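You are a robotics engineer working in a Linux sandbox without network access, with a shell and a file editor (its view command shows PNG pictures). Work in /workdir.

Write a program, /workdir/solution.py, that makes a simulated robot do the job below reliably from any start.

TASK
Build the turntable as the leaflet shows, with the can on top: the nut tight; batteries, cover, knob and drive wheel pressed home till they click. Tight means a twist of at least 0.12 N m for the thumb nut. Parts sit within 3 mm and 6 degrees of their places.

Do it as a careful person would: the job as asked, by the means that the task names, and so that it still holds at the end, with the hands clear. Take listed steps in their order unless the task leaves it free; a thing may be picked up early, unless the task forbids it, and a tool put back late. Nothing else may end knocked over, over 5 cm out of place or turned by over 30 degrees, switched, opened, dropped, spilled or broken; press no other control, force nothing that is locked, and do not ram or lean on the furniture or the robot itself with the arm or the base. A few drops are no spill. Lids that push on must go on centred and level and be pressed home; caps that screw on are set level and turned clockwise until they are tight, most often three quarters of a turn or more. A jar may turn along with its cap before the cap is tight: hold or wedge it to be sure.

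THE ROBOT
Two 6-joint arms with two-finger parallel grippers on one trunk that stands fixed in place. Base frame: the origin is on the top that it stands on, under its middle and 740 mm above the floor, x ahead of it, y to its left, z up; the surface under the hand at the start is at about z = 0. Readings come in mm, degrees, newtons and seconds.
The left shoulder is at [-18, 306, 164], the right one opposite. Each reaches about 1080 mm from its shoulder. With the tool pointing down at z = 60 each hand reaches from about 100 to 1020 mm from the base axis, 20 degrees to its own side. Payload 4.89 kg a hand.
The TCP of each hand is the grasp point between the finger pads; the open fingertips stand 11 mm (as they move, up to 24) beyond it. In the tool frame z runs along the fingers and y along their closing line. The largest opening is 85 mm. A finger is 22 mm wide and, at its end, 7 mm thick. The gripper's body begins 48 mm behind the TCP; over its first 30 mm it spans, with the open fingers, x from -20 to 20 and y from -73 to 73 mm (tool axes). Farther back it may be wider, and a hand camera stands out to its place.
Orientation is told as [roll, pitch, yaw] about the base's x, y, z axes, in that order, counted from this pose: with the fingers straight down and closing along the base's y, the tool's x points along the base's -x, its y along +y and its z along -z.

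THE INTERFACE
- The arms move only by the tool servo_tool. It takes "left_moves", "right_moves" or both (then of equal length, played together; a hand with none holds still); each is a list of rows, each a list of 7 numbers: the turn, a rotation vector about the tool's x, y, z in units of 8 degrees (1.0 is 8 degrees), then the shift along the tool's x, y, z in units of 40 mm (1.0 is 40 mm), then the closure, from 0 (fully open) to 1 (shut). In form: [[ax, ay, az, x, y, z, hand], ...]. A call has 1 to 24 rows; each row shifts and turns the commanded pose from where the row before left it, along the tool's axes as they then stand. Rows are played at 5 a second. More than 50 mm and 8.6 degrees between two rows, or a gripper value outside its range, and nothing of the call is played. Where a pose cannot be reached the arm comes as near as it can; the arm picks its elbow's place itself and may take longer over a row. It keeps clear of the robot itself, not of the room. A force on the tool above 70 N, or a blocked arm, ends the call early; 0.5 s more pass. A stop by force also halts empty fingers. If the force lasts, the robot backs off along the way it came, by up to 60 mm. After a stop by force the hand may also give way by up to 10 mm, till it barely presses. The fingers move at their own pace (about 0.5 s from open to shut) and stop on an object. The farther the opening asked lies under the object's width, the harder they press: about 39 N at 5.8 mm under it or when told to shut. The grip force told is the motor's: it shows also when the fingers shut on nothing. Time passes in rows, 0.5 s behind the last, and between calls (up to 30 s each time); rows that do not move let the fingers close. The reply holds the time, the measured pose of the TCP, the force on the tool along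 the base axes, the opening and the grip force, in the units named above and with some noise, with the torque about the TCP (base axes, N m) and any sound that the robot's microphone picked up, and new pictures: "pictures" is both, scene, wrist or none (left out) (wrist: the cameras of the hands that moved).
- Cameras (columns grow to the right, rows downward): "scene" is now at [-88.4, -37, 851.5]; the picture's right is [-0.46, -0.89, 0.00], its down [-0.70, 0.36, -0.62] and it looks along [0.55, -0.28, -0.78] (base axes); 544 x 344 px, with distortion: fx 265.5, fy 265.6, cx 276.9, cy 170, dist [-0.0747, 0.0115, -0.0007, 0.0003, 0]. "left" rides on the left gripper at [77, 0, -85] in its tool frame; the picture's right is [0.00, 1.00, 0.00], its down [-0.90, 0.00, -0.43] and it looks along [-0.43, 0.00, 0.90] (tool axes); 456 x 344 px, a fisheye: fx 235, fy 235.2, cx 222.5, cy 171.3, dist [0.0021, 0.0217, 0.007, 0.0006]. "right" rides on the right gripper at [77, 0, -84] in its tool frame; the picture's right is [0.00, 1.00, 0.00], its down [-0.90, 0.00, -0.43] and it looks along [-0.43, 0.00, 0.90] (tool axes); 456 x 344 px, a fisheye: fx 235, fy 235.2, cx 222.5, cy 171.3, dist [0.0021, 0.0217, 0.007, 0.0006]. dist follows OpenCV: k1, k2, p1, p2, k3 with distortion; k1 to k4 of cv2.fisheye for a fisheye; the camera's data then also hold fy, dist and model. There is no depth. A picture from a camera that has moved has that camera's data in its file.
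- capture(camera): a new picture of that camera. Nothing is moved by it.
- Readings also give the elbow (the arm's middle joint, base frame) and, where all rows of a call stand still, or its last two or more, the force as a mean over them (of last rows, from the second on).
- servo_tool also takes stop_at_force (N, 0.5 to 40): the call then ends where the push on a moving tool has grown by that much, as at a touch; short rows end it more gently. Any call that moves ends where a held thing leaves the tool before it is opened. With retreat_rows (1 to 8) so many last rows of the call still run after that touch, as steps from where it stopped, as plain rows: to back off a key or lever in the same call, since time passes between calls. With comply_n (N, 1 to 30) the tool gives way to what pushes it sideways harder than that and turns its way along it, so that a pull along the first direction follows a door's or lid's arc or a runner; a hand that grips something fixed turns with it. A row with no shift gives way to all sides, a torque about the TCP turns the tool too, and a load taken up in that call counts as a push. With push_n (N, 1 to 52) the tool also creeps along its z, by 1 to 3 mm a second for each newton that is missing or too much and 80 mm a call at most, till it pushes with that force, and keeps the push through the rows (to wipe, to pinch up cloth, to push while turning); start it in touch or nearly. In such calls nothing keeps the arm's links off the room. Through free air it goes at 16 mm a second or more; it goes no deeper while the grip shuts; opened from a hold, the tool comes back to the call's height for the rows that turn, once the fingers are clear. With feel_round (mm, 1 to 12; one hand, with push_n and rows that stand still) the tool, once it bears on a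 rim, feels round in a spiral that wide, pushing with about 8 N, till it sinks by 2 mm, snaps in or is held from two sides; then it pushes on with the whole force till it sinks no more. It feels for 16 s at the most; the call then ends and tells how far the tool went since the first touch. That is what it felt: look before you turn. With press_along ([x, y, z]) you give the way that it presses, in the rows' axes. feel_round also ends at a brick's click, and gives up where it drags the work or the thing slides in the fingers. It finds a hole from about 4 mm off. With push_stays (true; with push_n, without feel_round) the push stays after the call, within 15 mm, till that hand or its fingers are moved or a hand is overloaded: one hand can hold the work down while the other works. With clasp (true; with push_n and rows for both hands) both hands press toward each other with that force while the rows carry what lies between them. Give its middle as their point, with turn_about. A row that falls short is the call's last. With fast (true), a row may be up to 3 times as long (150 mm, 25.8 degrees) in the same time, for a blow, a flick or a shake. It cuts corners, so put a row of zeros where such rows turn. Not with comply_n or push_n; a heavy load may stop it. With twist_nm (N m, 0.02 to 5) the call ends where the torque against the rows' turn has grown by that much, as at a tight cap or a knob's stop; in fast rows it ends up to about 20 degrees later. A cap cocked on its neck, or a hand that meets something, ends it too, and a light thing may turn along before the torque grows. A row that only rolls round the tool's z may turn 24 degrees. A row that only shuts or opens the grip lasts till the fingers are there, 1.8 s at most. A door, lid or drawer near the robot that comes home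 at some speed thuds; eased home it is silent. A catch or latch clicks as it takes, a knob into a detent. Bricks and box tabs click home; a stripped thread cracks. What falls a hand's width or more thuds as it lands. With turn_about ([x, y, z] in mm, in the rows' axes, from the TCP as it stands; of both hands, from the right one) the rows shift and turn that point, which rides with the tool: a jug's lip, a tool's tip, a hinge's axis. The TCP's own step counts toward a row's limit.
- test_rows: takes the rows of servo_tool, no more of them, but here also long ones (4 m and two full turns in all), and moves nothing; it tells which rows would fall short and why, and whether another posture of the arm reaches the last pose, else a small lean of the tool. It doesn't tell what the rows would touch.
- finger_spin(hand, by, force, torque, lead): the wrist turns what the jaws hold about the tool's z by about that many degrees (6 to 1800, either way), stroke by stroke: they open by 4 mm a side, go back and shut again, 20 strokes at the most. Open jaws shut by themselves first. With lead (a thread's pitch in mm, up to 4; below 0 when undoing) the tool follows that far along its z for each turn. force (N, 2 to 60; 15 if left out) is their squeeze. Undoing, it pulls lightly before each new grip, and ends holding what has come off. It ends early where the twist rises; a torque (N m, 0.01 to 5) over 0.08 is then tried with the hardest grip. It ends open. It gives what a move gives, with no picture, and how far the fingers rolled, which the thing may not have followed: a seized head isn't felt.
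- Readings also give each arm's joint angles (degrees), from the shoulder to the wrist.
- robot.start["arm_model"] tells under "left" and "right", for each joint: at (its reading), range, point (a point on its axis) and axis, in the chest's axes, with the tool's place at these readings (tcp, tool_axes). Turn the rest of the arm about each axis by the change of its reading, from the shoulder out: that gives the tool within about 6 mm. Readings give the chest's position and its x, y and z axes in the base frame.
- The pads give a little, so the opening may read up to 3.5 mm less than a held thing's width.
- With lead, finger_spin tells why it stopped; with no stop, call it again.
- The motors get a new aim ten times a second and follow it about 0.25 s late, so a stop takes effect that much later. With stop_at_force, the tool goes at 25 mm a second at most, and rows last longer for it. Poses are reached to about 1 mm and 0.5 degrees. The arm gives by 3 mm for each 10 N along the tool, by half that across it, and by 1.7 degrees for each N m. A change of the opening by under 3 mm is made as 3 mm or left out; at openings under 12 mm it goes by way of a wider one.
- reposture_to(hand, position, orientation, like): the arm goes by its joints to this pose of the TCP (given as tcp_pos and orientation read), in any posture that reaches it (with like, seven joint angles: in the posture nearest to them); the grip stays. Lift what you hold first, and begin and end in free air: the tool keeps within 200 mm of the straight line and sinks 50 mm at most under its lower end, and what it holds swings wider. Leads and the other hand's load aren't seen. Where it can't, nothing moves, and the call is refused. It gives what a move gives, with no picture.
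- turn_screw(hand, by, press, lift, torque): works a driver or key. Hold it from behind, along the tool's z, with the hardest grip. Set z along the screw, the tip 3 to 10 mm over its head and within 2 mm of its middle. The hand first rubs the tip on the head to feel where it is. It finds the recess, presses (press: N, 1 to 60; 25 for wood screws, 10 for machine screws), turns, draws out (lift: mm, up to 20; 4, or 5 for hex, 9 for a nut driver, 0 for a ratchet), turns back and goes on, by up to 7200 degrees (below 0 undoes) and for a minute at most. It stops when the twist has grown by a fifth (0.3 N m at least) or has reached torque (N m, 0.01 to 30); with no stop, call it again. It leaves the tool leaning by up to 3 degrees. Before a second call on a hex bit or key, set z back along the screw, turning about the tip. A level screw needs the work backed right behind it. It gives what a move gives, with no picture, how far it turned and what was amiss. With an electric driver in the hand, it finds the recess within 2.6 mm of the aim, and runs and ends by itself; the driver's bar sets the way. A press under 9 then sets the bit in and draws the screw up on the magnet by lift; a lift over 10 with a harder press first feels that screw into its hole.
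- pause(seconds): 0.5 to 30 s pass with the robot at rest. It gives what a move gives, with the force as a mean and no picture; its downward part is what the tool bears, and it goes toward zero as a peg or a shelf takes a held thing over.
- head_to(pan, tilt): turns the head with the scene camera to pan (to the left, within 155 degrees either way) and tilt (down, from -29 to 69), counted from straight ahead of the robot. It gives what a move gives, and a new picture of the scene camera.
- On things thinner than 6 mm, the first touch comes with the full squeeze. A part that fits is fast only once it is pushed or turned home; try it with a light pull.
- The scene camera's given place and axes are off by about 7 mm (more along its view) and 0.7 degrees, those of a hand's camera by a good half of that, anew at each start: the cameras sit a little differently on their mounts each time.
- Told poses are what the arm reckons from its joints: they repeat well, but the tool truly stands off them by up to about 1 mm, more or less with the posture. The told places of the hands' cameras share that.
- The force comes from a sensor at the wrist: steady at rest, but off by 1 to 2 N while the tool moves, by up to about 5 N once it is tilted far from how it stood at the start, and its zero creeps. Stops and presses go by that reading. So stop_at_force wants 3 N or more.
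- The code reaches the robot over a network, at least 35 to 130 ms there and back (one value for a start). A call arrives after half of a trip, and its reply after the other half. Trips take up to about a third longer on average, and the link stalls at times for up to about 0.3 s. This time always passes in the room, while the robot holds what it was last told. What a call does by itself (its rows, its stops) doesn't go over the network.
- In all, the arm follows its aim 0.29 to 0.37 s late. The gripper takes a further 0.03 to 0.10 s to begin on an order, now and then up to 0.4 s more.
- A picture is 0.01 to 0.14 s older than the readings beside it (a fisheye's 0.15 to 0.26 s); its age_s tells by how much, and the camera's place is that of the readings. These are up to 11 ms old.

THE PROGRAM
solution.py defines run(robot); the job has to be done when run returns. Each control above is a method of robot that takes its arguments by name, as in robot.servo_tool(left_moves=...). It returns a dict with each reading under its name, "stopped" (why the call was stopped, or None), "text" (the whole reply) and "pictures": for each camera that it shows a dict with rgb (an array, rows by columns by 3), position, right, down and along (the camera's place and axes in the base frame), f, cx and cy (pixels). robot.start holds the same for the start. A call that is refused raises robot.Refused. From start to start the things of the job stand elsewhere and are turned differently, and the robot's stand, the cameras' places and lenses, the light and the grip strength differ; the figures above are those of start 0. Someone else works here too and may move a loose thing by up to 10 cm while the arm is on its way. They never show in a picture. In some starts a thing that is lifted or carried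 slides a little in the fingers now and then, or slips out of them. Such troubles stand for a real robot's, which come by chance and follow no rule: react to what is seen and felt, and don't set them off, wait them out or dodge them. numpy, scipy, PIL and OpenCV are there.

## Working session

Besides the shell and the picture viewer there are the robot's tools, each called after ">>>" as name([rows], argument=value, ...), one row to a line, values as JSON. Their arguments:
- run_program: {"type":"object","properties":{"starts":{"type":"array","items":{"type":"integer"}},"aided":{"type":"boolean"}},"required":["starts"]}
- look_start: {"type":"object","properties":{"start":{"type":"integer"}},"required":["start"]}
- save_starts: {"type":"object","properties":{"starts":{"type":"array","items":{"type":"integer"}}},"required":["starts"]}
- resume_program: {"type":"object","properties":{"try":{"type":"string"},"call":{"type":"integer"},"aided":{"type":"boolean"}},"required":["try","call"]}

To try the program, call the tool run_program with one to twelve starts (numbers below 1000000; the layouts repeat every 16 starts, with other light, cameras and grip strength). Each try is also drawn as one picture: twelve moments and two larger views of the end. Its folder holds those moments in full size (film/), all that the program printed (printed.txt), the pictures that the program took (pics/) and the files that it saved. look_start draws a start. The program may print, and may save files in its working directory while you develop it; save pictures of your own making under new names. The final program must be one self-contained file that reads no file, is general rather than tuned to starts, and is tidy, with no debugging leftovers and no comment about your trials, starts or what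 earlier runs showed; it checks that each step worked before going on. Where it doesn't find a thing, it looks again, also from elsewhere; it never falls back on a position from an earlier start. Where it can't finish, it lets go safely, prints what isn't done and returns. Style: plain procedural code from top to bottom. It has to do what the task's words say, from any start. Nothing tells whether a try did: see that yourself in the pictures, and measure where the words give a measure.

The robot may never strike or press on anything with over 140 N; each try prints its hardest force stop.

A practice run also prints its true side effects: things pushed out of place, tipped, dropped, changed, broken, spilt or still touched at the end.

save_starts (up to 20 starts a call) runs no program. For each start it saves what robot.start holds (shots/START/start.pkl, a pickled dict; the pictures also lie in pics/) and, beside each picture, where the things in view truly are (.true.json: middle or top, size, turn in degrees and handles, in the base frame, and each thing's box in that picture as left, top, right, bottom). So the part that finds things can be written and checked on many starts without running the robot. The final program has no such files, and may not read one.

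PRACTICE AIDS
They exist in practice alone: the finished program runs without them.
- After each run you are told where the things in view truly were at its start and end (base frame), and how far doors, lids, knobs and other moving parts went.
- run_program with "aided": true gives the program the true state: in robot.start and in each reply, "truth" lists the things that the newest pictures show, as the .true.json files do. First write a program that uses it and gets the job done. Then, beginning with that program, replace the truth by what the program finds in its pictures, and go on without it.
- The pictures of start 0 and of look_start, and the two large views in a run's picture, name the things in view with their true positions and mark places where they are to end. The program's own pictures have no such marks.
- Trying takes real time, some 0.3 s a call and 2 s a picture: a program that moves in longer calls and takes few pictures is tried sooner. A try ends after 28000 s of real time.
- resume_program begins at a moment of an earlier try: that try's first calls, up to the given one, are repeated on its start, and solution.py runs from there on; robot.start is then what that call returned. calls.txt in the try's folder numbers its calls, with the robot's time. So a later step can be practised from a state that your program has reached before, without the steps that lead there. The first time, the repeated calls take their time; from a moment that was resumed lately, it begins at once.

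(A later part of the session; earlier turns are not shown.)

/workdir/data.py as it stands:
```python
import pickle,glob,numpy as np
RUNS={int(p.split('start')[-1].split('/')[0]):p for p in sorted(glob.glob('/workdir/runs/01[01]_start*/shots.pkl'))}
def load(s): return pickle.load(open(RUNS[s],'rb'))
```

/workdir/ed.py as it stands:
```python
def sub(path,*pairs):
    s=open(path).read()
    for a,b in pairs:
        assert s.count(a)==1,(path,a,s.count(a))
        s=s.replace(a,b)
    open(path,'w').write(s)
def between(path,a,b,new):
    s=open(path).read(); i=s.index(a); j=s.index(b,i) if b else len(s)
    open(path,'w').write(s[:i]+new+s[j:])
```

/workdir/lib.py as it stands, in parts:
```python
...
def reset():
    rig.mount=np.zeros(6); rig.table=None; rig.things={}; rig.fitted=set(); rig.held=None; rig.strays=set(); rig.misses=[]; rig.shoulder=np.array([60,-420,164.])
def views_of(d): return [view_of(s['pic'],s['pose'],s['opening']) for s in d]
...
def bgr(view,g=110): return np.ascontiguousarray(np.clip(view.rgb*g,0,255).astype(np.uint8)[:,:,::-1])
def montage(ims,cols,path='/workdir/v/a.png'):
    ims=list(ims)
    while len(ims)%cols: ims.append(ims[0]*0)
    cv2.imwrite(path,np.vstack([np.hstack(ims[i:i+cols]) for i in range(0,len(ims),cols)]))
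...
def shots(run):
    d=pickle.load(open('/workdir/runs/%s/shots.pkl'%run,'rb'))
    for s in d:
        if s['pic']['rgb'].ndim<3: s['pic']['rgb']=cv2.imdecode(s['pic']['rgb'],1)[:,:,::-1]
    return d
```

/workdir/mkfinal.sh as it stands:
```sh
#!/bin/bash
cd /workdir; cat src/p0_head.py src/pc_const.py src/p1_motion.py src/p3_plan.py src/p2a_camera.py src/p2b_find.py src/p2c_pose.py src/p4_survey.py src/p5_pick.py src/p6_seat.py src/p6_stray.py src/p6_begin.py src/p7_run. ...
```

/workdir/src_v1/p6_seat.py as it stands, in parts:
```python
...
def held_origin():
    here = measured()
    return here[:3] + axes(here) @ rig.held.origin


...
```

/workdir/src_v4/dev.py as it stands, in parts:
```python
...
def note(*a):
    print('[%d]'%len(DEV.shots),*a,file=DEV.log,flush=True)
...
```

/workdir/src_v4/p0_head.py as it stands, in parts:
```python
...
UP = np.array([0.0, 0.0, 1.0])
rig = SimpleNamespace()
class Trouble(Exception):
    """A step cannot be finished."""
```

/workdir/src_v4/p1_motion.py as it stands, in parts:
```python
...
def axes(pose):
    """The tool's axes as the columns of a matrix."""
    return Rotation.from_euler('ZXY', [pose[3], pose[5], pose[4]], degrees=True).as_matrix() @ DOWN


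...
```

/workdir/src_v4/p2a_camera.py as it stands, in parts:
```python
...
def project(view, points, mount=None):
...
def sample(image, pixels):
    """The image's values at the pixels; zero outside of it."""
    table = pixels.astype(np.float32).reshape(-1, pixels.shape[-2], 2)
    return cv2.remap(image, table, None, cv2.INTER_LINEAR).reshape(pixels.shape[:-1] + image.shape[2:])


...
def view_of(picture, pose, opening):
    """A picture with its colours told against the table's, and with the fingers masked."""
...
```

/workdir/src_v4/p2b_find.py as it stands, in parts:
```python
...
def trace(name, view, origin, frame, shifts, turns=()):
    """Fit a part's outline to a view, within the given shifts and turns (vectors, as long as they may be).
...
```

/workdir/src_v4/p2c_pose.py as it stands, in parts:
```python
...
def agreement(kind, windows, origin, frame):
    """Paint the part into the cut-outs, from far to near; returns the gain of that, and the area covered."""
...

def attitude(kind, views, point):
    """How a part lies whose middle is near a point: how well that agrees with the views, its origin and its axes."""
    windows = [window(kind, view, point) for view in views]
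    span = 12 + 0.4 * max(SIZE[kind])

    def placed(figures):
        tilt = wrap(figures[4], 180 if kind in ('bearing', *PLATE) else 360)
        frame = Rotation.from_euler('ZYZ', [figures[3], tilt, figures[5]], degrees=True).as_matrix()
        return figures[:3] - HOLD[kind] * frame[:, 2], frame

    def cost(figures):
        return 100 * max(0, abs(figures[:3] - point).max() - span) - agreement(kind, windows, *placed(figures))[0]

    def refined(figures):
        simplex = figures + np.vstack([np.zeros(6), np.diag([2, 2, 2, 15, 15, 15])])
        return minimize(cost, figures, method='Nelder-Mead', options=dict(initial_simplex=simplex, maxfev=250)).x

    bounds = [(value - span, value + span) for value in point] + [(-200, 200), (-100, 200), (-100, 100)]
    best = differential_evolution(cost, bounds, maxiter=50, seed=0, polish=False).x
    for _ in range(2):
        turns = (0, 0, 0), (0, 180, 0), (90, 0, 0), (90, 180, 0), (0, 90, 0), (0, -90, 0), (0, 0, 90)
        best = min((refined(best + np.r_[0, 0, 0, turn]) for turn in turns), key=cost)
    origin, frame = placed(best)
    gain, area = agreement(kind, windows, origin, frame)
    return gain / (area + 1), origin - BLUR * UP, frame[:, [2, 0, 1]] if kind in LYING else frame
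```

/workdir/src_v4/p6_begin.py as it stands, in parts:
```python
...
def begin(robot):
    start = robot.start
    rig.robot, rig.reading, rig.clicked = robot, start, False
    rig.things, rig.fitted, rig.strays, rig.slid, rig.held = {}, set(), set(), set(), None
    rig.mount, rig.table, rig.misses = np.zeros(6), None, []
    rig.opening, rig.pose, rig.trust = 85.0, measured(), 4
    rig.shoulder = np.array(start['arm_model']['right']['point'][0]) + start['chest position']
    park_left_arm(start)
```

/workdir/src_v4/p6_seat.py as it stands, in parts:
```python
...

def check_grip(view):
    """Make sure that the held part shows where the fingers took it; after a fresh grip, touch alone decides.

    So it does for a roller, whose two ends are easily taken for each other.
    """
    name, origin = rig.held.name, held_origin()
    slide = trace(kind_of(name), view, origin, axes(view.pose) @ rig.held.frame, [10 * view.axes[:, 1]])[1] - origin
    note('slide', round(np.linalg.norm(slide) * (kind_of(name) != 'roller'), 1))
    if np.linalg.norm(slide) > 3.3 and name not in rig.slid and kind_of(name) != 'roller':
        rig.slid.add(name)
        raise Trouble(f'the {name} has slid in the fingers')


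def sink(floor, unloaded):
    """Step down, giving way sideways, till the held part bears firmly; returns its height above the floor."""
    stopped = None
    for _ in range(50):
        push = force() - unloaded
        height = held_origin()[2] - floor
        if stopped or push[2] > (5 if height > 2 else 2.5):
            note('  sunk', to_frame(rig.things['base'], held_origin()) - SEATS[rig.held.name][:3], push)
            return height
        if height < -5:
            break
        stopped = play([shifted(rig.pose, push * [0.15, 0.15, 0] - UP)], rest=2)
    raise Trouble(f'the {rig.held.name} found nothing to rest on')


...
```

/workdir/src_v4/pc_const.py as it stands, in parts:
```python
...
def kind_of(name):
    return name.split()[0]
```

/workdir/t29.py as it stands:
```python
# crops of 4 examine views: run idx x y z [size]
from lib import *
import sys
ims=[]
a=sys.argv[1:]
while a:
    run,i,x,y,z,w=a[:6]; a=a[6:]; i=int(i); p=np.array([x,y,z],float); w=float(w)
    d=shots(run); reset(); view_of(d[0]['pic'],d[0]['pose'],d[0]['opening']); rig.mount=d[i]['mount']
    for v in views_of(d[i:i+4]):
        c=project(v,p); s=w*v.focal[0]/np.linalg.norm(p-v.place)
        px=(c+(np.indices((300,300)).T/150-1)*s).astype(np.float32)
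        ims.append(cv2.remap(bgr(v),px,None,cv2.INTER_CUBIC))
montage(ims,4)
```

View /workdir/v/a.png

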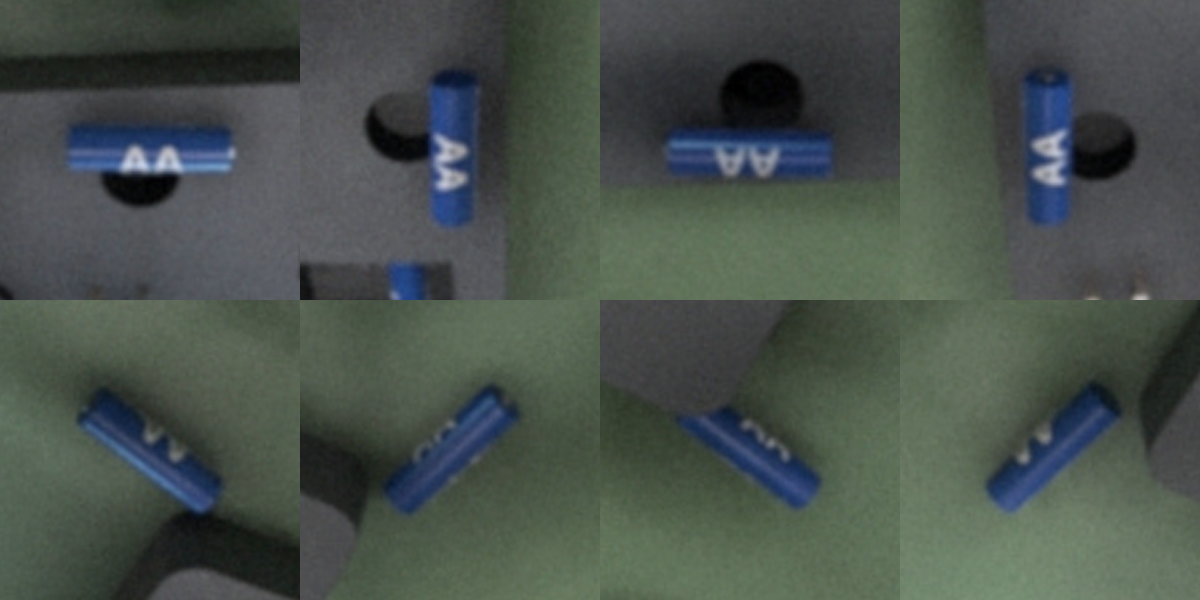

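```bash
cd /workdir && ls runs | tr '\n' ' '; grep -c "examine battery" runs/*/log.txt | grep -v ":0"; cat > t30.py <<'E'
from lib import *
import os
A={1:[],-1:[]}
for r in sorted(glob.glob('runs/03[123]_*/shots.pkl'))+sorted(glob.glob('runs/02[2-9]_*/shots.pkl')):
    d=shots(r.split('/')[1]); reset(); view_of(d[0]['pic'],d[0]['pose'],d[0]['opening'])
    for s in d:
        h=s['held']
        if h and h['name']=='battery 1':
            rig.mount=s['mount']; v=views_of([s])[0]; T=axes(s['pose']); o=s['pose'][:3]+T@h['origin']; ax=(T@h['frame'])[:,0]
            sg=int(np.sign((v.place-o)@ax)); p=o+sg*24.5*ax
            c=project(v,p); w=14*v.focal[0]/np.linalg.norm(p-v.place)
            px=(c+(np.indices((120,120)).T/60-1)*w).astype(np.float32)
            A[sg].append(cv2.remap(bgr(v),px,None,cv2.INTER_CUBIC)); break
print({k:len(v) for k,v in A.items()})
a=A[1][:30]; a+=[a[0]*0]*(-len(a)%10)
montage(a+A[-1][:30],10)
E
python t30.py
```

```text
002_start1 003_start0 004_start0 005_start0 006_start0 007_start0 008_start0 009_start0 010_start14 010_start6 011_start1 011_start2 011_start3 011_start4 011_start5 011_start7 011_start8 011_start9 012_start3 013_start3 014_start3 015_start3 016_start3 017_start3 018_start3 019_start0 019_start10 019_start14 019_start6 020_start6 021_start11 021_start12 021_start13 021_start6 022_start0 022_start13 023_start1 023_start15 024_start12 024_start6 025_start16 025_start17 025_start22 025_start28 026_start22 027_start17 028_start17 028_start18 028_start19 028_start22 029_start20 029_start21 030_start21 031_start38 031_start44 032_start23 032_start24 032_start25 032_start26 032_start27 032_start29 032_start30 032_start31 033_start32 033_start35 033_start42 033_start46 034_start48 034_start49 034_start50 034_start51 034_start52 034_start53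 034_start54 034_start55 034_start56 034_start57 034_start58 034_start59 runs/019_start6/log.txt:1
runs/023_start1/log.txt:3
runs/023_start15/log.txt:38
runs/029_start20/log.txt:2
runs/031_start38/log.txt:2
runs/032_start25/log.txt:1
runs/032_start29/log.txt:2
runs/032_start30/log.txt:1
runs/033_start32/log.txt:3
runs/033_start35/log.txt:22
runs/033_start42/log.txt:3
runs/033_start46/log.txt:1
{1: 5, -1: 18}
```

View /workdir/v/a.png

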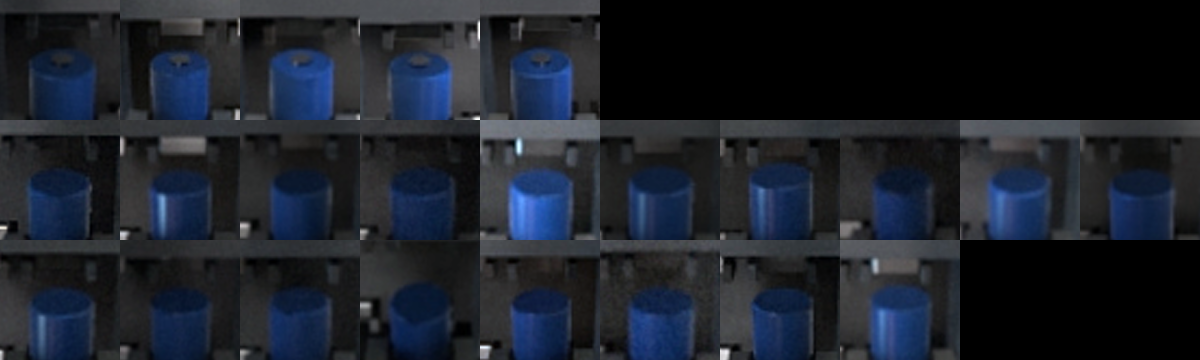

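```bash
cd /workdir && cat > t31.py <<'E'
from lib import *
def nub_contrast(view, origin, frame):
    end=np.sign((view.place-origin)@frame[:,0])
    side=axes(view.pose)[:,1]
    points=origin+np.arange(23.5,27,0.5)[:,None,None]*end*frame[:,0]+np.array([-4.7,0,4.7])[:,None]*side
    blue=sample(view.tones,project(view,points))@[-1,1,0]
    return end,(blue[:,[0,2]].min(axis=1)-blue[:,1]).max()
R={1:[],-1:[]}
for r in sorted(glob.glob('runs/03[123]_*/shots.pkl'))+sorted(glob.glob('runs/02[1-9]_*/shots.pkl')):
    d=shots(r.split('/')[1]); reset(); view_of(d[0]['pic'],d[0]['pose'],d[0]['opening'])
    for i,s in enumerate(d):
        h=s['held']
        if h and 'battery' in h['name'] and 'frame' in h:
            rig.mount=s['mount']; v=views_of([s])[0]; T=axes(s['pose']); o=s['pose'][:3]+T@h['origin']; F=T@h['frame']
            o2=trace('battery',v,o,F,[10*v.axes[:,1]])[1]
            e,c=nub_contrast(v,o2,F); R[e].append((round(float(c),2),r.split('/')[1],i,round(float(np.linalg.norm(o2-o)),1)))
print(len(R[1]),sorted(R[1]))
print(len(R[-1]),sorted(R[-1])[::-1][:10])
E
python t31.py
```

```text
8 [(0.47, '032_start25', 17, 0.3), (0.58, '032_start29', 39, 0.6), (0.6, '032_start24', 17, 0.4), (0.76, '031_start44', 22, 0.2), (0.8, '032_start29', 24, 0.7), (0.87, '032_start24', 13, 0.2), (0.88, '032_start25', 13, 0.1), (1.02, '029_start21', 13, 0.1)]
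47 [(0.94, '021_start12', 13, 0.1), (0.84, '021_start13', 24, 0.0), (0.68, '033_start42', 39, 0.0), (0.4, '021_start13', 28, 0.2), (0.36, '021_start12', 17, 0.1), (0.11, '031_start38', 26, 0.0), (0.07, '032_start23', 13, 0.0), (0.07, '028_start17', 13, 0.0), (0.07, '021_start11', 13, 0.3), (0.05, '032_start31', 13, 0.5)]
```

```bash
cd /workdir && cat > t32.py <<'E'
from lib import *
import re
def nub(view, origin, axis):
    ray=view.place-origin-25*axis; ray/=np.linalg.norm(ray)
    if ray@axis<0.15: return np.nan
    side=np.cross(ray,axis); side/=np.linalg.norm(side)
    points=origin+np.arange(23.5,27,0.5)[:,None,None]*axis+np.array([-4.7,0,4.7])[:,None]*side
    blue=sample(view.tones,project(view,points))@[-1,1,0]
    return (blue[:,[0,2]].min(axis=1)-blue[:,1]).max()
for r in sorted(glob.glob('runs/03[123]_*/shots.pkl'))+sorted(glob.glob('runs/02[39]_*/shots.pkl')):
    L=[l for l in open(r[:-9]+'log.txt') if 'examine battery' in l]
    if not L: continue
    d=shots(r.split('/')[1]); reset(); view_of(d[0]['pic'],d[0]['pose'],d[0]['opening']); seen=set()
    for l in L:
        n=[float(x) for x in re.findall(r'-?\d+\.?\d*',l)]
        i=int(n[0]); q=n[5]; o=np.array(n[6:9]); a=np.array(n[9:12]); a/=np.linalg.norm(a)
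        if q<0.45 or i in seen: continue
        seen.add(i); rig.mount=d[i-1]['mount']; V=views_of(d[i-4:i])
        print(r.split('/')[1],i,q,o,a,np.array([nub(v,o+0.8*UP,a) for v in V]),np.array([nub(v,o+0.8*UP,-a) for v in V]))
E
python t32.py
```

```text
031_start38 38 0.72 [ 334.  -599.    22.3] [ 0.14 -0.99  0.02] [ nan  nan  nan 0.02] [ nan 0.01  nan  nan]
032_start25 28 0.77 [ 467.4 -595.6    6.4] [ 0.06 -1.   -0.  ] [nan nan nan 0.7] [ nan 0.06  nan  nan]
032_start29 35 0.73 [ 528.7 -731.8    7.1] [-0.15 -0.99 -0.01] [ nan  nan  nan 0.42] [nan -0. nan nan]
032_start29 50 0.73 [ 527.8 -725.7    7.2] [-0.13 -0.99 -0.02] [ nan  nan  nan 0.58] [ nan 0.05  nan  nan]
032_start30 23 0.72 [ 287.1 -392.8    7.1] [ 0.22 -0.98  0.  ] [nan nan nan 0.2] [  nan -0.09   nan   nan]
033_start32 23 0.68 [ 354.2 -301.4    7.3] [ 0.05  1.   -0.  ] [0.29 0.26  nan  nan] [  nan   nan -0.06  0.08]
033_start32 37 0.72 [ 336.1 -340.7   24.3] [-0.16 -0.56  0.81] [0.39 0.47 0.99 0.31] [nan nan nan nan]
033_start32 47 0.77 [162.3 -52.4   6.8] [ 0.41 -0.91 -0.02] [nan nan 0.4 nan] [ 0. nan nan nan]
033_start35 23 0.8 [ 379.2 -538.8   30.7] [ 0.26 -0.82 -0.5 ] [nan nan nan nan] [-0.02 -0.17 -0.08   nan]
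033_start35 33 0.8 [ 379.4 -539.4   30.3] [ 0.26 -0.83 -0.49] [nan nan nan nan] [  nan -0.15 -0.04   nan]
033_start35 43 0.8 [ 379.1 -539.2   30.9] [ 0.26 -0.84 -0.48] [nan nan nan nan] [  nan -0.13 -0.02   nan]
033_start35 53 0.81 [ 379.  -539.2   30.9] [ 0.26 -0.84 -0.48] [nan nan nan nan] [  nan -0.07 -0.05   nan]
033_start35 63 0.79 [ 379.  -538.8   30.9] [ 0.27 -0.83 -0.48] [nan nan nan nan] [  nan  0.04 -0.2    nan]
033_start35 73 0.81 [ 378.9 -538.7   30.9] [ 0.25 -0.83 -0.5 ] [nan nan nan nan] [-0.09 -0.13 -0.17   nan]
033_start35 83 0.79 [ 379.2 -538.9   30.8] [ 0.27 -0.82 -0.5 ] [nan nan nan nan] [  nan -0.04 -0.01   nan]
033_start35 93 0.8 [ 379.1 -538.8   30.9] [ 0.25 -0.81 -0.52] [nan nan nan nan] [-0.   -0.04 -0.01   nan]
033_start35 103 0.81 [ 379.  -538.4   30.8] [ 0.24 -0.82 -0.53] [nan nan nan nan] [-0.08 -0.14 -0.05   nan]
033_start35 116 0.78 [ 375.5 -540.1   30.2] [ 0.45 -0.73 -0.51] [nan nan nan nan] [  nan -0.18 -0.01   nan]
033_start35 126 0.78 [ 375.5 -539.5   30.2] [ 0.48 -0.72 -0.51] [nan nan nan nan] [  nan -0.08 -0.07   nan]
033_start35 136 0.78 [ 375.5 -539.6   29.8] [ 0.48 -0.71 -0.51] [nan nan nan nan] [  nan -0.12 -0.12   nan]
033_start35 146 0.78 [ 376.  -540.3   30.1] [ 0.47 -0.72 -0.51] [nan nan nan nan] [  nan -0.02 -0.09   nan]
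033_start35 156 0.79 [ 375.6 -540.1   30.3] [ 0.46 -0.73 -0.51] [nan nan nan nan] [  nan -0.12  0.03   nan]
033_start35 166 0.78 [ 375.6 -540.3   30.3] [ 0.46 -0.74 -0.5 ] [nan nan nan nan] [  nan -0.06 -0.08   nan]
033_start35 176 0.77 [ 376.1 -540.4   30.1] [ 0.47 -0.73 -0.49] [nan nan nan nan] [  nan -0.14 -0.02   nan]
033_start35 186 0.77 [ 375.4 -540.3   30.1] [ 0.46 -0.74 -0.49] [nan nan nan nan] [  nan -0.25 -0.08   nan]
033_start35 196 0.77 [ 375.6 -539.7   30.5] [ 0.48 -0.72 -0.51] [nan nan nan nan] [  nan -0.06 -0.15   nan]
033_start42 25 0.68 [ 382. -325.    8.] [ 0.12  0.99 -0.02] [0.09 0.28  nan  nan] [  nan   nan  0.01 -0.01]
033_start42 39 0.74 [ 373.3 -495.8   40.9] [-0.11  0.99  0.01] [  nan -0.26   nan   nan] [ nan  nan  nan 0.53]
033_start46 23 0.69 [ 292.2 -409.5    8. ] [-0.58 -0.82 -0.01] [ nan  nan 0.36  nan] [ 0.02 -0.03   nan   nan]
023_start1 23 32.0 [ 0.71 32.    0.71] [ 0.55 -0.83  0.07] [ 0.    0.   -0.01 -0.01] [nan nan nan nan]
023_start1 33 32.0 [ 0.71 32.    0.66] [ 0.6  -0.8   0.06] [0. 0. 0. 0.] [nan nan nan nan]
023_start1 47 32.0 [   0.69  347.4  -280.5 ] [ 0.08 -0.07  0.99] [ 0.    0.   -0.   -0.01] [nan nan nan nan]
023_start15 23 32.0 [   0.66  409.9  -495.1 ] [ 0.37 -0.25 -0.89] [nan nan nan nan] [ 0.    0.   -0.01   nan]
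023_start15 33 32.0 [   0.73  342.5  -144.1 ] [ 0.08  0.06 -1.  ] [nan nan nan nan] [ 0.    0.   -0.   -0.02]
023_start15 47 32.0 [   0.17  336.7  -638.  ] [ 0.76 -0.62 -0.18] [-0.02  0.    0.    0.  ] [nan nan nan nan]
023_start15 51 32.0 [  0.  344.  304.6] [-1.   -0.01  0.05] [nan nan nan nan] [nan nan  0.  0.]
023_start15 61 32.0 [   0.11  334.9  -645.  ] [0.81 0.18 0.55] [-0.02  0.    0.   -0.01] [nan nan nan nan]
023_start15 65 32.0 [  -0.24  150.1  -158.8 ] [-0.35 -0.68  0.65] [ 0.   -0.01  0.01 -0.  ] [nan nan nan nan]
023_start15 75 32.0 [   0.15  337.5  -631.9 ] [ 0.74 -0.64 -0.19] [-0.02  0.    0.   -0.  ] [nan nan nan nan]
023_start15 79 32.0 [   0.01  157.4  -171.1 ] [-0.22 -0.97  0.07] [ 0.    0.    0.   -0.02] [nan nan nan nan]
023_start15 89 32.0 [  -0.24  148.6  -159.8 ] [-0.38 -0.41  0.83] [0.   0.01 0.   0.  ] [nan nan nan nan]
023_start15 93 32.0 [   0.2  345.  -640.8] [ 0.3  -0.33 -0.9 ] [nan nan nan nan] [-0.    0.   -0.   -0.01]
023_start15 103 32.0 [   0.09  336.2  -640.8 ] [ 0.25  0.08 -0.97] [nan nan nan nan] [-0.    0.   -0.01 -0.  ]
023_start15 107 32.0 [  -0.49  815.6  1074.2 ] [-1.    0.01  0.01] [nan nan nan nan] [nan nan nan nan]
023_start15 117 32.0 [   0.16  339.5  -636.  ] [ 0.89 -0.44 -0.14] [-0.02  0.   -0.01 -0.  ] [nan nan nan nan]
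023_start15 121 32.0 [  -0.25  150.7  -159.1 ] [-0.18 -0.58  0.8 ] [ 0. -0. -0. -0.] [nan nan nan nan]
023_start15 131 32.0 [   0.15  336.6  -639.6 ] [ 0.81 -0.59 -0.  ] [-0.02  0.    0.   -0.  ] [nan nan nan nan]
023_start15 135 32.0 [  -0.58  987.3  -411.9 ] [-1.    0.04 -0.  ] [nan nan nan nan] [nan nan nan  0.]
023_start15 145 32.0 [  -0.23  147.9  -158.8 ] [-0.46 -0.55  0.7 ] [ 0.   -0.02  0.   -0.  ] [nan nan nan nan]
023_start15 149 32.0 [   0.16  332.8  -649.7 ] [ 0.83 -0.1   0.54] [-0.01  0.   -0.01 -0.  ] [nan nan nan nan]
023_start15 159 32.0 [   0.16  334.1  -646.  ] [ 0.91 -0.27  0.3 ] [-0.    0.   -0.01  0.  ] [nan nan nan nan]
023_start15 163 32.0 [ -0.77 471.4  -27.1 ] [-1.   -0.03 -0.01] [nan nan nan nan] [nan nan  0.  0.]
023_start15 173 32.0 [ 0.12 32.    0.14] [ 0.46 -0.88  0.06] [0. 0. 0. 0.] [nan nan nan nan]
023_start15 177 32.0 [  -0.23  149.8  -160.7 ] [-0.37 -0.61  0.7 ] [ 0.   -0.02  0.   -0.01] [nan nan nan nan]
023_start15 187 32.0 [   0.18  345.   -639.9 ] [0.3  0.34 0.89] [-0.02  0.   -0.   -0.01] [nan nan nan nan]
023_start15 191 32.0 [ -0.62 248.3  113.2 ] [-0.99  0.11  0.13] [nan nan nan nan] [nan nan  0.  0.]
023_start15 201 32.0 [  -0.25  150.6  -161.  ] [-0.3  -0.53  0.79] [ 0.    0.01 -0.   -0.01] [nan nan nan nan]
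023_start15 205 32.0 [   0.12  336.4  -639.6 ] [ 0.25  0.12 -0.96] [nan nan nan nan] [-0.  0.  0. -0.]
023_start15 215 32.0 [   0.16  339.7  -635.2 ] [ 0.91 -0.41  0.  ] [-0.  0. -0. -0.] [nan nan nan nan]
023_start15 219 32.0 [ -0.73 887.9  902.9 ] [-1.   -0.03 -0.01] [nan nan nan nan] [nan nan nan nan]
023_start15 229 32.0 [   0.15  337.9  -638.  ] [ 0.97 -0.22 -0.11] [-0.01  0.    0.   -0.01] [nan nan nan nan]
023_start15 233 32.0 [  -0.24  151.8  -159.  ] [-0.3  -0.74  0.61] [ 0.   -0.   -0.01 -0.01] [nan nan nan nan]
023_start15 243 32.0 [   0.17  327.2  -646.8 ] [0.69 0.64 0.34] [nan nan nan nan] [nan nan nan nan]
023_start15 247 32.0 [  0.  -23.1  35.2] [-1. -0.  0.] [nan nan nan nan] [  nan   nan -0.01 -0.01]
023_start15 257 32.0 [  -0.25  149.3  -162.3 ] [-0.31 -0.52  0.79] [ 0.    0.01 -0.01  0.01] [nan nan nan nan]
023_start15 261 32.0 [   0.08  337.2  -639.5 ] [ 0.28  0.08 -0.96] [nan nan nan nan] [ 0.    0.   -0.   -0.01]
023_start15 271 32.0 [   0.14  332.1  -649.6 ] [ 0.74 -0.04  0.67] [ 0.  0. -0. -0.] [nan nan nan nan]
023_start15 275 32.0 [ -0.3 652.2 480.7] [-1.   -0.    0.02] [nan nan nan nan] [nan nan  0.  0.]
023_start15 285 32.0 [   0.13  334.5  -642.7 ] [ 0.91 -0.28  0.31] [-0.01  0.   -0.   -0.  ] [nan nan nan nan]
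023_start15 289 32.0 [  -0.33  201.1  -140.9 ] [-0.94 -0.35 -0.04] [nan nan nan nan] [  nan   nan   nan -0.01]
029_start20 27 0.7 [ 252.6 -348.8    7.4] [ 0.32 -0.95  0.02] [ nan  nan  nan 0.26] [  nan -0.02   nan   nan]
```

```bash
cd /workdir && cat ed.py; python - <<'E'
from ed import *
sub('src/p2c_pose.py','''def attitude(kind''','''def nub_ahead(view, origin, axis):
    """Above zero if a view shows that a battery's nub, grey in the blue end face, is where the axis points; else below."""
    end = np.sign((view.place - origin) @ axis)
    ray = view.place - origin - 25 * end * axis
    if end * ray @ axis < 0.15 * np.linalg.norm(ray):
        return 0.0
    side = np.cross(ray, axis) / np.linalg.norm(np.cross(ray, axis))
    points = origin + np.arange(23.5, 27, 0.5)[:, None, None] * end * axis + np.array([[-4.7], [0], [4.7]]) * side
    blue = sample(view.tones, project(view, points)) @ [-1, 1, 0]
    return end * np.clip((blue[:, ::2].min(axis=1) - blue[:, 1]).max() - 0.18, -0.18, 0.3)


def attitude(kind''')
sub('src/p2c_pose.py','''    gain, area = agreement(kind, windows, origin, frame)
    return''','''    gain, area = agreement(kind, windows, origin, frame)
    if kind == 'battery' and sum(nub_ahead(view, origin, frame[:, 2]) for view in views) < 0:
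        frame = frame * [1, -1, -1]
    return''')
s=open('src/p6_seat.py').read()
a=s.index('def check_grip'); b=s.index('def sink')
s=s[:a]+'''def check_grip(view):
    """Make sure that the held part shows as the fingers took it; after a fresh grip, touch alone decides.

    So it does for a roller, whose two ends are easily taken for each other.
    """
    name, origin, frame = rig.held.name, held_origin(), axes(view.pose) @ rig.held.frame
    seen = trace(kind_of(name), view, origin, frame, [10 * view.axes[:, 1]])[1]
    faults = {'has slid in the fingers': kind_of(name) != 'roller' and np.linalg.norm(seen - origin) > 3.3,
              'is the wrong way round': kind_of(name) == 'battery' and nub_ahead(view, seen, frame[:, 0]) < 0}
    note('slide', round(np.linalg.norm(seen - origin) * (kind_of(name) != 'roller'), 1))
    for fault, shows in faults.items():
        if shows and (name, fault) not in rig.faults:
            rig.faults.add((name, fault))
            raise Trouble(f'the {name} {fault}')


'''+s[b:]
open('src/p6_seat.py','w').write(s)
sub('src/p6_begin.py','rig.slid','rig.faults')
E
./lg.sh 033_start32 130 | grep "FORCED\|examine\|set right\|TROUBLE\|GAVE\|again" | sed -n 8,200p | cut -c1-135
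```

```text
def sub(path,*pairs):
    s=open(path).read()
    for a,b in pairs:
        assert s.count(a)==1,(path,a,s.count(a))
        s=s.replace(a,b)
    open(path,'w').write(s)
def between(path,a,b,new):
    s=open(path).read(); i=s.index(a); j=s.index(b,i) if b else len(s)
    open(path,'w').write(s[:i]+new+s[j:])
[37] examine battery 2 [ 336. -342. 20.4] 0.72 [ 336.1 -340.7 24.3] [-16. -56. 81.]
[37] set right battery 2 36 90 168
[43] survey again ['battery 2'] {'battery 2': [164. , -56. , -60. , 15.3])}
[47] examine battery 2 [162. -52. 7.] 0.77 [162.3 -52.4 6.8] [ 41. -91. -2.]
[51] FORCED DROP knob edge [ 259.4 -623.2 42.1] -5
[51] TROUBLE the knob was dropped on purpose [ 258.1 -614.6 79.2 -69.1 -0.4 0. ]
[57] survey again ['knob'] {'knob': [ 264., -638., 0., 0.])}
[61] examine knob [ 262. -638. 8.5] 0.35 [ 259.2 -644.5 12.3] [25. 97. -6.]
[61] examine knob [ 226. -616. 65.5] -0.03 [ 217.9 -613.2 78.1] [ -7. -99. 14.]
[67] survey again ['knob'] {'knob': [ 262., -638., 0., 0.])}
[71] examine knob [ 262. -638. 8.5] 0.34 [ 259.1 -644.7 12.6] [24. 97. -5.]
[71] examine knob [ 226. -616. 65.5] -0.08 [ 205.2 -614.3 46.8] [56. 83. 1.]
[75] examine knob [ 262. -638. 8.5] 0.29 [ 259.8 -644.7 11.7] [16. 99. -3.]
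[75] examine knob [ 294. -642. 65.5] -0.17 [ 313.4 -642. 86.7] [ -9. -92. -37.]
[75] TROUBLE the knob was not found [ 260.4 -637.1 114.4 67.3 -0. 0. ]
[81] survey again ['knob'] {'knob': [ 264., -638., 0., 0.])}
[85] examine knob [ 262. -638. 8.5] 0.34 [ 259.3 -644.5 12.3] [21. 98. -2.]
[85] examine knob [ 226. -618. 65.5] -0.04 [ 213. -624.8 76.3] [84. -4. 55.]
[91] survey again ['knob'] {'knob': [ 262., -638., 0., 0.])}
[95] examine knob [ 262. -638. 8.5] 0.35 [ 259.2 -644.7 12.5] [22. 97. -4.]
[95] examine knob [ 226. -616. 65.5] -0.08 [ 203.4 -613.9 46.4] [50. 86. -4.]
[99] examine knob [ 262. -638. 8.5] 0.3 [ 259.8 -645.2 12.9] [ 16. 98. -11.]
[99] examine knob [ 294. -640. 65.5] -0.18 [ 313.8 -640.7 85. ] [-19. -96. -18.]
[99] GAVE UP knob the knob was not found
[101] TROUBLE the cover is not where it was [ 367.6 -854.6 49.9 -107.4 -0. 0. ]
[107] survey again ['knob', 'cover'] {'knob': [ 264., -638., 0., 0.]), 'cover': [ 286., -904., -105., 0.])}
[111] examine cover [ 286. -904. 11.] 0.61 [ 288.1 -904.8 0.9] [ -0. -0. 100.]
[111] FORCED DROP cover deck [ 284.7 -628.7 54.1] -2
[111] TROUBLE the cover was dropped on purpose [ 290.3 -618.1 86.7 -99.7 0. 0.2]
[117] survey again ['knob', 'cover'] {'knob': None, 'cover': [ 282., -656., -135., 0.])}
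[121] examine cover [ 282. -652. 21.] 0.65 [ 283.8 -650.8 22.1] [ -0. -58. 81.]
[121] set right cover 36 0 150
[127] survey again ['knob', 'cover'] {'knob': [ 264., -638., 0., 0.]), 'cover': [ 326., -856., -90., 0.])}
[131] examine cover [ 326. -856. 11.] 0.58 [ 325.8 -856. 0.1] [ -2. 4. 100.]
[135] FORCED DROP motor deck [ 276.8 -527. 44.1] -62
[135] TROUBLE the motor was dropped on purpose [ 288.8 -520.4 94.7 -115.6 -15.2 -0.2]
[141] survey again ['motor'] {'motor': None}
[145] examine motor [ 260. -528. 56.5] 0.56 [ 262.5 -527.9 32. ] [-10. 1. 100.]
[145] examine motor [ 226. -542. 44.5] 0.45 [ 246.4 -540.1 38.4] [46. 42. 79.]
[153] FORCED DROP roller 1 deck [ 321.7 -353.6 62.7] -1
[153] TROUBLE the roller 1 was dropped on purpose [ 324.2 -365.5 84.1 -18. 0.2 0.5]
[159] survey again ['roller 1'] {'roller 1': [ 428., -350., -105., 16.])}
[163] examine roller 1 [ 426. -348. 8.] 0.81 [ 428.5 -349.4 7.8] [-100. 5. -4.]
[163] examine roller 1 [ 392. -370. 65.] -0.01 [ 381.3 -374.7 74.5] [ 40. 35. -85.]
[181] FORCED DROP bearing edge [ 254.2 -626.1 44.9] -1
[181] TROUBLE the bearing was dropped on purpose [ 258.6 -618.6 77.7 -69.5 -0.2 -0.2]
[187] survey again ['knob', 'bearing'] {'knob': [ 298., -642., 0., 0.]), 'bearing': [ 512., -824., 0., 0.])}
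[191] examine bearing [ 274. -632. 56.] 0.33 [ 274.2 -638.5 46.9] [ 2. -98. 18.]
[191] examine bearing [ 338. -636. 22.] 0.24 [ 322.1 -629.5 5.6] [-12. -94. 32.]
[195] examine bearing [ 238. -638. 12.] 0.38 [ 232.4 -639. 11.3] [56. 82. 15.]
[195] examine bearing [ 206. -612. 22.] 0.17 [ 225.4 -621.1 12.1] [-55. -78. 29.]
[199] examine bearing [ 204. -612. 12.] 0.17 [ 223.4 -624. 18.1] [-52. -86. 3.]
[199] examine bearing [ 234. -636. 12.] 0.39 [ 236.7 -630.9 10.7] [-54. -84. 11.]
[203] examine bearing [ 364. -624. 44.] 0.2 [ 356.7 -606.4 42.6] [ 97. -25. 7.]
[203] examine bearing [ 334. -622. 69.] 0.19 [ 334.2 -605. 50.1] [-15. -93. 34.]
[203] set right bearing 84 0 46
[203] set right bearing 84 90 580
[203] TROUBLE no way was found to take the bearing as it lies [ 364.2 -650.3 93. 76.4 0. 0. ]
[209] survey again ['bearing'] {'bearing': [ 278., -646., 0., 0.])}
[213] examine bearing [ 238. -638. 12.] 0.37 [ 237.1 -631.5 11.2] [-53. -84. 9.]
[213] examine bearing [ 196. -606. 56.] 0.06 [ 199.8 -603.4 71.3] [-63. -77. 14.]
[217] examine bearing [ 276. -634. 50.7] 0.31 [ 274.6 -636.7 46.3] [ 4. -99. 10.]
[217] examine bearing [ 336. -636. 22.] 0.25 [ 320.2 -630.3 4.3] [-17. -91. 37.]
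[221] examine bearing [ 364. -624. 44.] 0.19 [ 356.3 -608.2 42.9] [ 97. -24. 7.]
[221] examine bearing [ 352. -648. 56.] 0.12 [ 332.4 -635.8 46. ] [ 57. -73. 38.]
[225] examine bearing [ 386. -714. 22.] 0.29 [ 389.6 -727.2 33.7] [-20. 64. 74.]
[225] examine bearing [ 366. -750. 22.] 0.28 [ 379.2 -746.2 33.9] [-66. -11. 74.]
[225] set right bearing 85 0 42
[225] set right bearing 85 90 588
[225] TROUBLE no way was found to take the bearing as it lies [ 363.7 -748.7 71. 65.8 -0. 0. ]
[231] survey again ['bearing'] {'bearing': None}
[235] examine bearing [ 236. -636. 12.] 0.31 [ 235.9 -629.9 6.7] [-15. -71. 69.]
[235] examine bearing [ 196. -606. 56.] 0.06 [ 192.3 -622.1 71.1] [46. 88. 16.]
[239] examine bearing [ 276. -634. 50.7] 0.31 [ 274.9 -637.3 46.9] [ 6. -99. 13.]
[239] examine bearing [ 338. -636. 12.] 0.22 [ 321.9 -632. 0.3] [-13. -92. 36.]
[243] examine bearing [ 364. -624. 44.] 0.19 [ 375. -612.9 26. ] [-94. 26. 20.]
[243] examine bearing [ 382. -586. 69.] 0.13 [ 386.9 -571.3 76.4] [-96. 18. 21.]
[247] examine bearing [ 386. -714. 22.] 0.27 [ 390.2 -727.3 34.2] [-25. 63. 74.]
[247] examine bearing [ 366. -750. 22.] 0.28 [ 379. -745.7 34.1] [-67. -18. 72.]
[247] set right bearing 47 0 146
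[253] survey again ['bearing'] {'bearing': [ 310., -722., 0., 0.])}
[257] examine bearing [ 310. -722. 5.] 0.64 [ 309.4 -721.7 -1.2] [ -0. 0. 100.]
[257] examine bearing [ 268. -680. 22.] 0.35 [ 248.1 -682.4 7. ] [63. 66. 40.]
[261] FORCED DROP platter deck [ 330.7 -415.7 90.1] -61
[261] TROUBLE the platter was dropped on purpose [ 324.4 -425. 123.7 -32.5 -0.2 -0.2]
[267] survey again ['platter'] {'platter': [ 366., -292., 0., 0.])}
[271] examine platter [ 366. -296. 26.] 0.64 [ 366.8 -293.2 18.7] [ 4. 22. 97.]
[271] set right platter 13 0 214
[277] survey again ['platter'] {'platter': [ 430., -120., 0., 0.])}
[281] examine platter [ 430. -120. 16.] 0.64 [ 430.3 -120.2 2.6] [ 0. -0. 100.]
[285] FORCED DROP nut deck [ 262. -574.2 54.1] -53
[285] TROUBLE the nut was dropped on purpose [ 266.4 -563.6 79.7 -69.5 -0.3 -0.2]
[291] survey again ['nut'] {'nut': None}
[295] examine nut [ 262. -586. 38.] 0.73 [ 260.9 -586.5 33.2] [ 2. -8. 100.]
[295] examine nut [ 250. -618. 78.] 0.04 [ 247. -633.2 93.1] [-79. 59. 17.]
[299] FORCED DROP plinth deck [ 328.3 -505.3 84. ] -64
[299] TROUBLE the plinth was dropped on purpose [ 324.8 -497.6 137.1 -43.7 -0.2 -0.2]
[305] survey again ['plinth'] {'plinth': [ 190., -472., 0., 0.])}
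[309] examine plinth [ 190. -470. 20.] 0.48 [ 182.5 -469.1 -0.4] [25. -8. 96.]
[309] examine plinth [ 220. -434. 77.] 0.19 [ 176.3 -457.6 43.8] [ 95. -22. 23.]
[315] survey again ['plinth'] {'plinth': [ 190., -472., 0., 0.])}
[319] examine plinth [ 192. -470. 20.] 0.49 [ 182.8 -468.3 -0.3] [ 25. -11. 96.]
[319] examine plinth [ 220. -436. 77.] 0.21 [ 176.2 -460.1 44.4] [ 96. -19. 19.]
[319] TROUBLE the plinth was not found [ 246.8 -532.6 106. 87.7 0. -0. ]
[325] survey again ['plinth'] {'plinth': [ 190., -472., 0., 0.])}
[329] examine plinth [ 190. -470. 20.] 0.46 [ 182.6 -469.3 -0.6] [26. -7. 96.]
[329] examine plinth [ 220. -434. 77.] 0.18 [ 176.3 -457.5 44.5] [ 96. -22. 19.]
[335] survey again ['plinth'] {'plinth': [ 190., -472., 0., 0.])}
[339] examine plinth [ 192. -470. 20.] 0.49 [ 183.9 -470.4 -1. ] [21. -4. 98.]
[339] examine plinth [ 220. -436. 77.] 0.2 [ 176.2 -459.6 43.6] [ 95. -22. 23.]
[339] GAVE UP plinth the plinth was not foundTraceback (most recent call last):
  File "<stdin>", line 2, in <module>
  File "/workdir/ed.py", line 3, in sub
    for a,b in pairs:
        ^^^
ValueError: too many values to unpack (expected 2)
```

```bash
cd /workdir && python - <<'E'
from ed import *
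sub('src/p2c_pose.py',('''def attitude(kind''','''def nub_ahead(view, origin, axis):
    """Above zero if a view shows that a battery's nub, grey in the blue end face, is where the axis points; else below."""
    end = np.sign((view.place - origin) @ axis)
    ray = view.place - origin - 25 * end * axis
    if end * ray @ axis < 0.15 * np.linalg.norm(ray):
        return 0.0
    side = np.cross(ray, axis) / np.linalg.norm(np.cross(ray, axis))
    points = origin + np.arange(23.5, 27, 0.5)[:, None, None] * end * axis + np.array([[-4.7], [0], [4.7]]) * side
    blue = sample(view.tones, project(view, points)) @ [-1, 1, 0]
    return end * np.clip((blue[:, ::2].min(axis=1) - blue[:, 1]).max() - 0.18, -0.18, 0.3)


def attitude(kind'''),('''    gain, area = agreement(kind, windows, origin, frame)
    return''','''    gain, area = agreement(kind, windows, origin, frame)
    if kind == 'battery' and sum(nub_ahead(view, origin, frame[:, 2]) for view in views) < 0:
        frame = frame * [1, -1, -1]
    return'''))
between('src/p6_seat.py','def check_grip','def sink','''def check_grip(view):
    """Make sure that the held part shows as the fingers took it; after a fresh grip, touch alone decides.

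    So it does for a roller, whose two ends are easily taken for each other.
    """
    name, origin, frame = rig.held.name, held_origin(), axes(view.pose) @ rig.held.frame
    seen = trace(kind_of(name), view, origin, frame, [10 * view.axes[:, 1]])[1]
    faults = {'has slid in the fingers': kind_of(name) != 'roller' and np.linalg.norm(seen - origin) > 3.3,
              'is the wrong way round': kind_of(name) == 'battery' and nub_ahead(view, seen, frame[:, 0]) < 0}
    note('slide', round(np.linalg.norm(seen - origin) * (kind_of(name) != 'roller'), 1))
    for fault, shows in faults.items():
        if shows and (name, fault) not in rig.faults:
            rig.faults.add((name, fault))
            raise Trouble(f'the {name} {fault}')


''')
sub('src/p6_begin.py',('rig.slid','rig.faults'))
E
python t29.py 033_start32 57 261 -637 12 50 033_start32 305 188 -470 20 90  033_start32 191 236 -634 12 50
```

```text
(no output)
```

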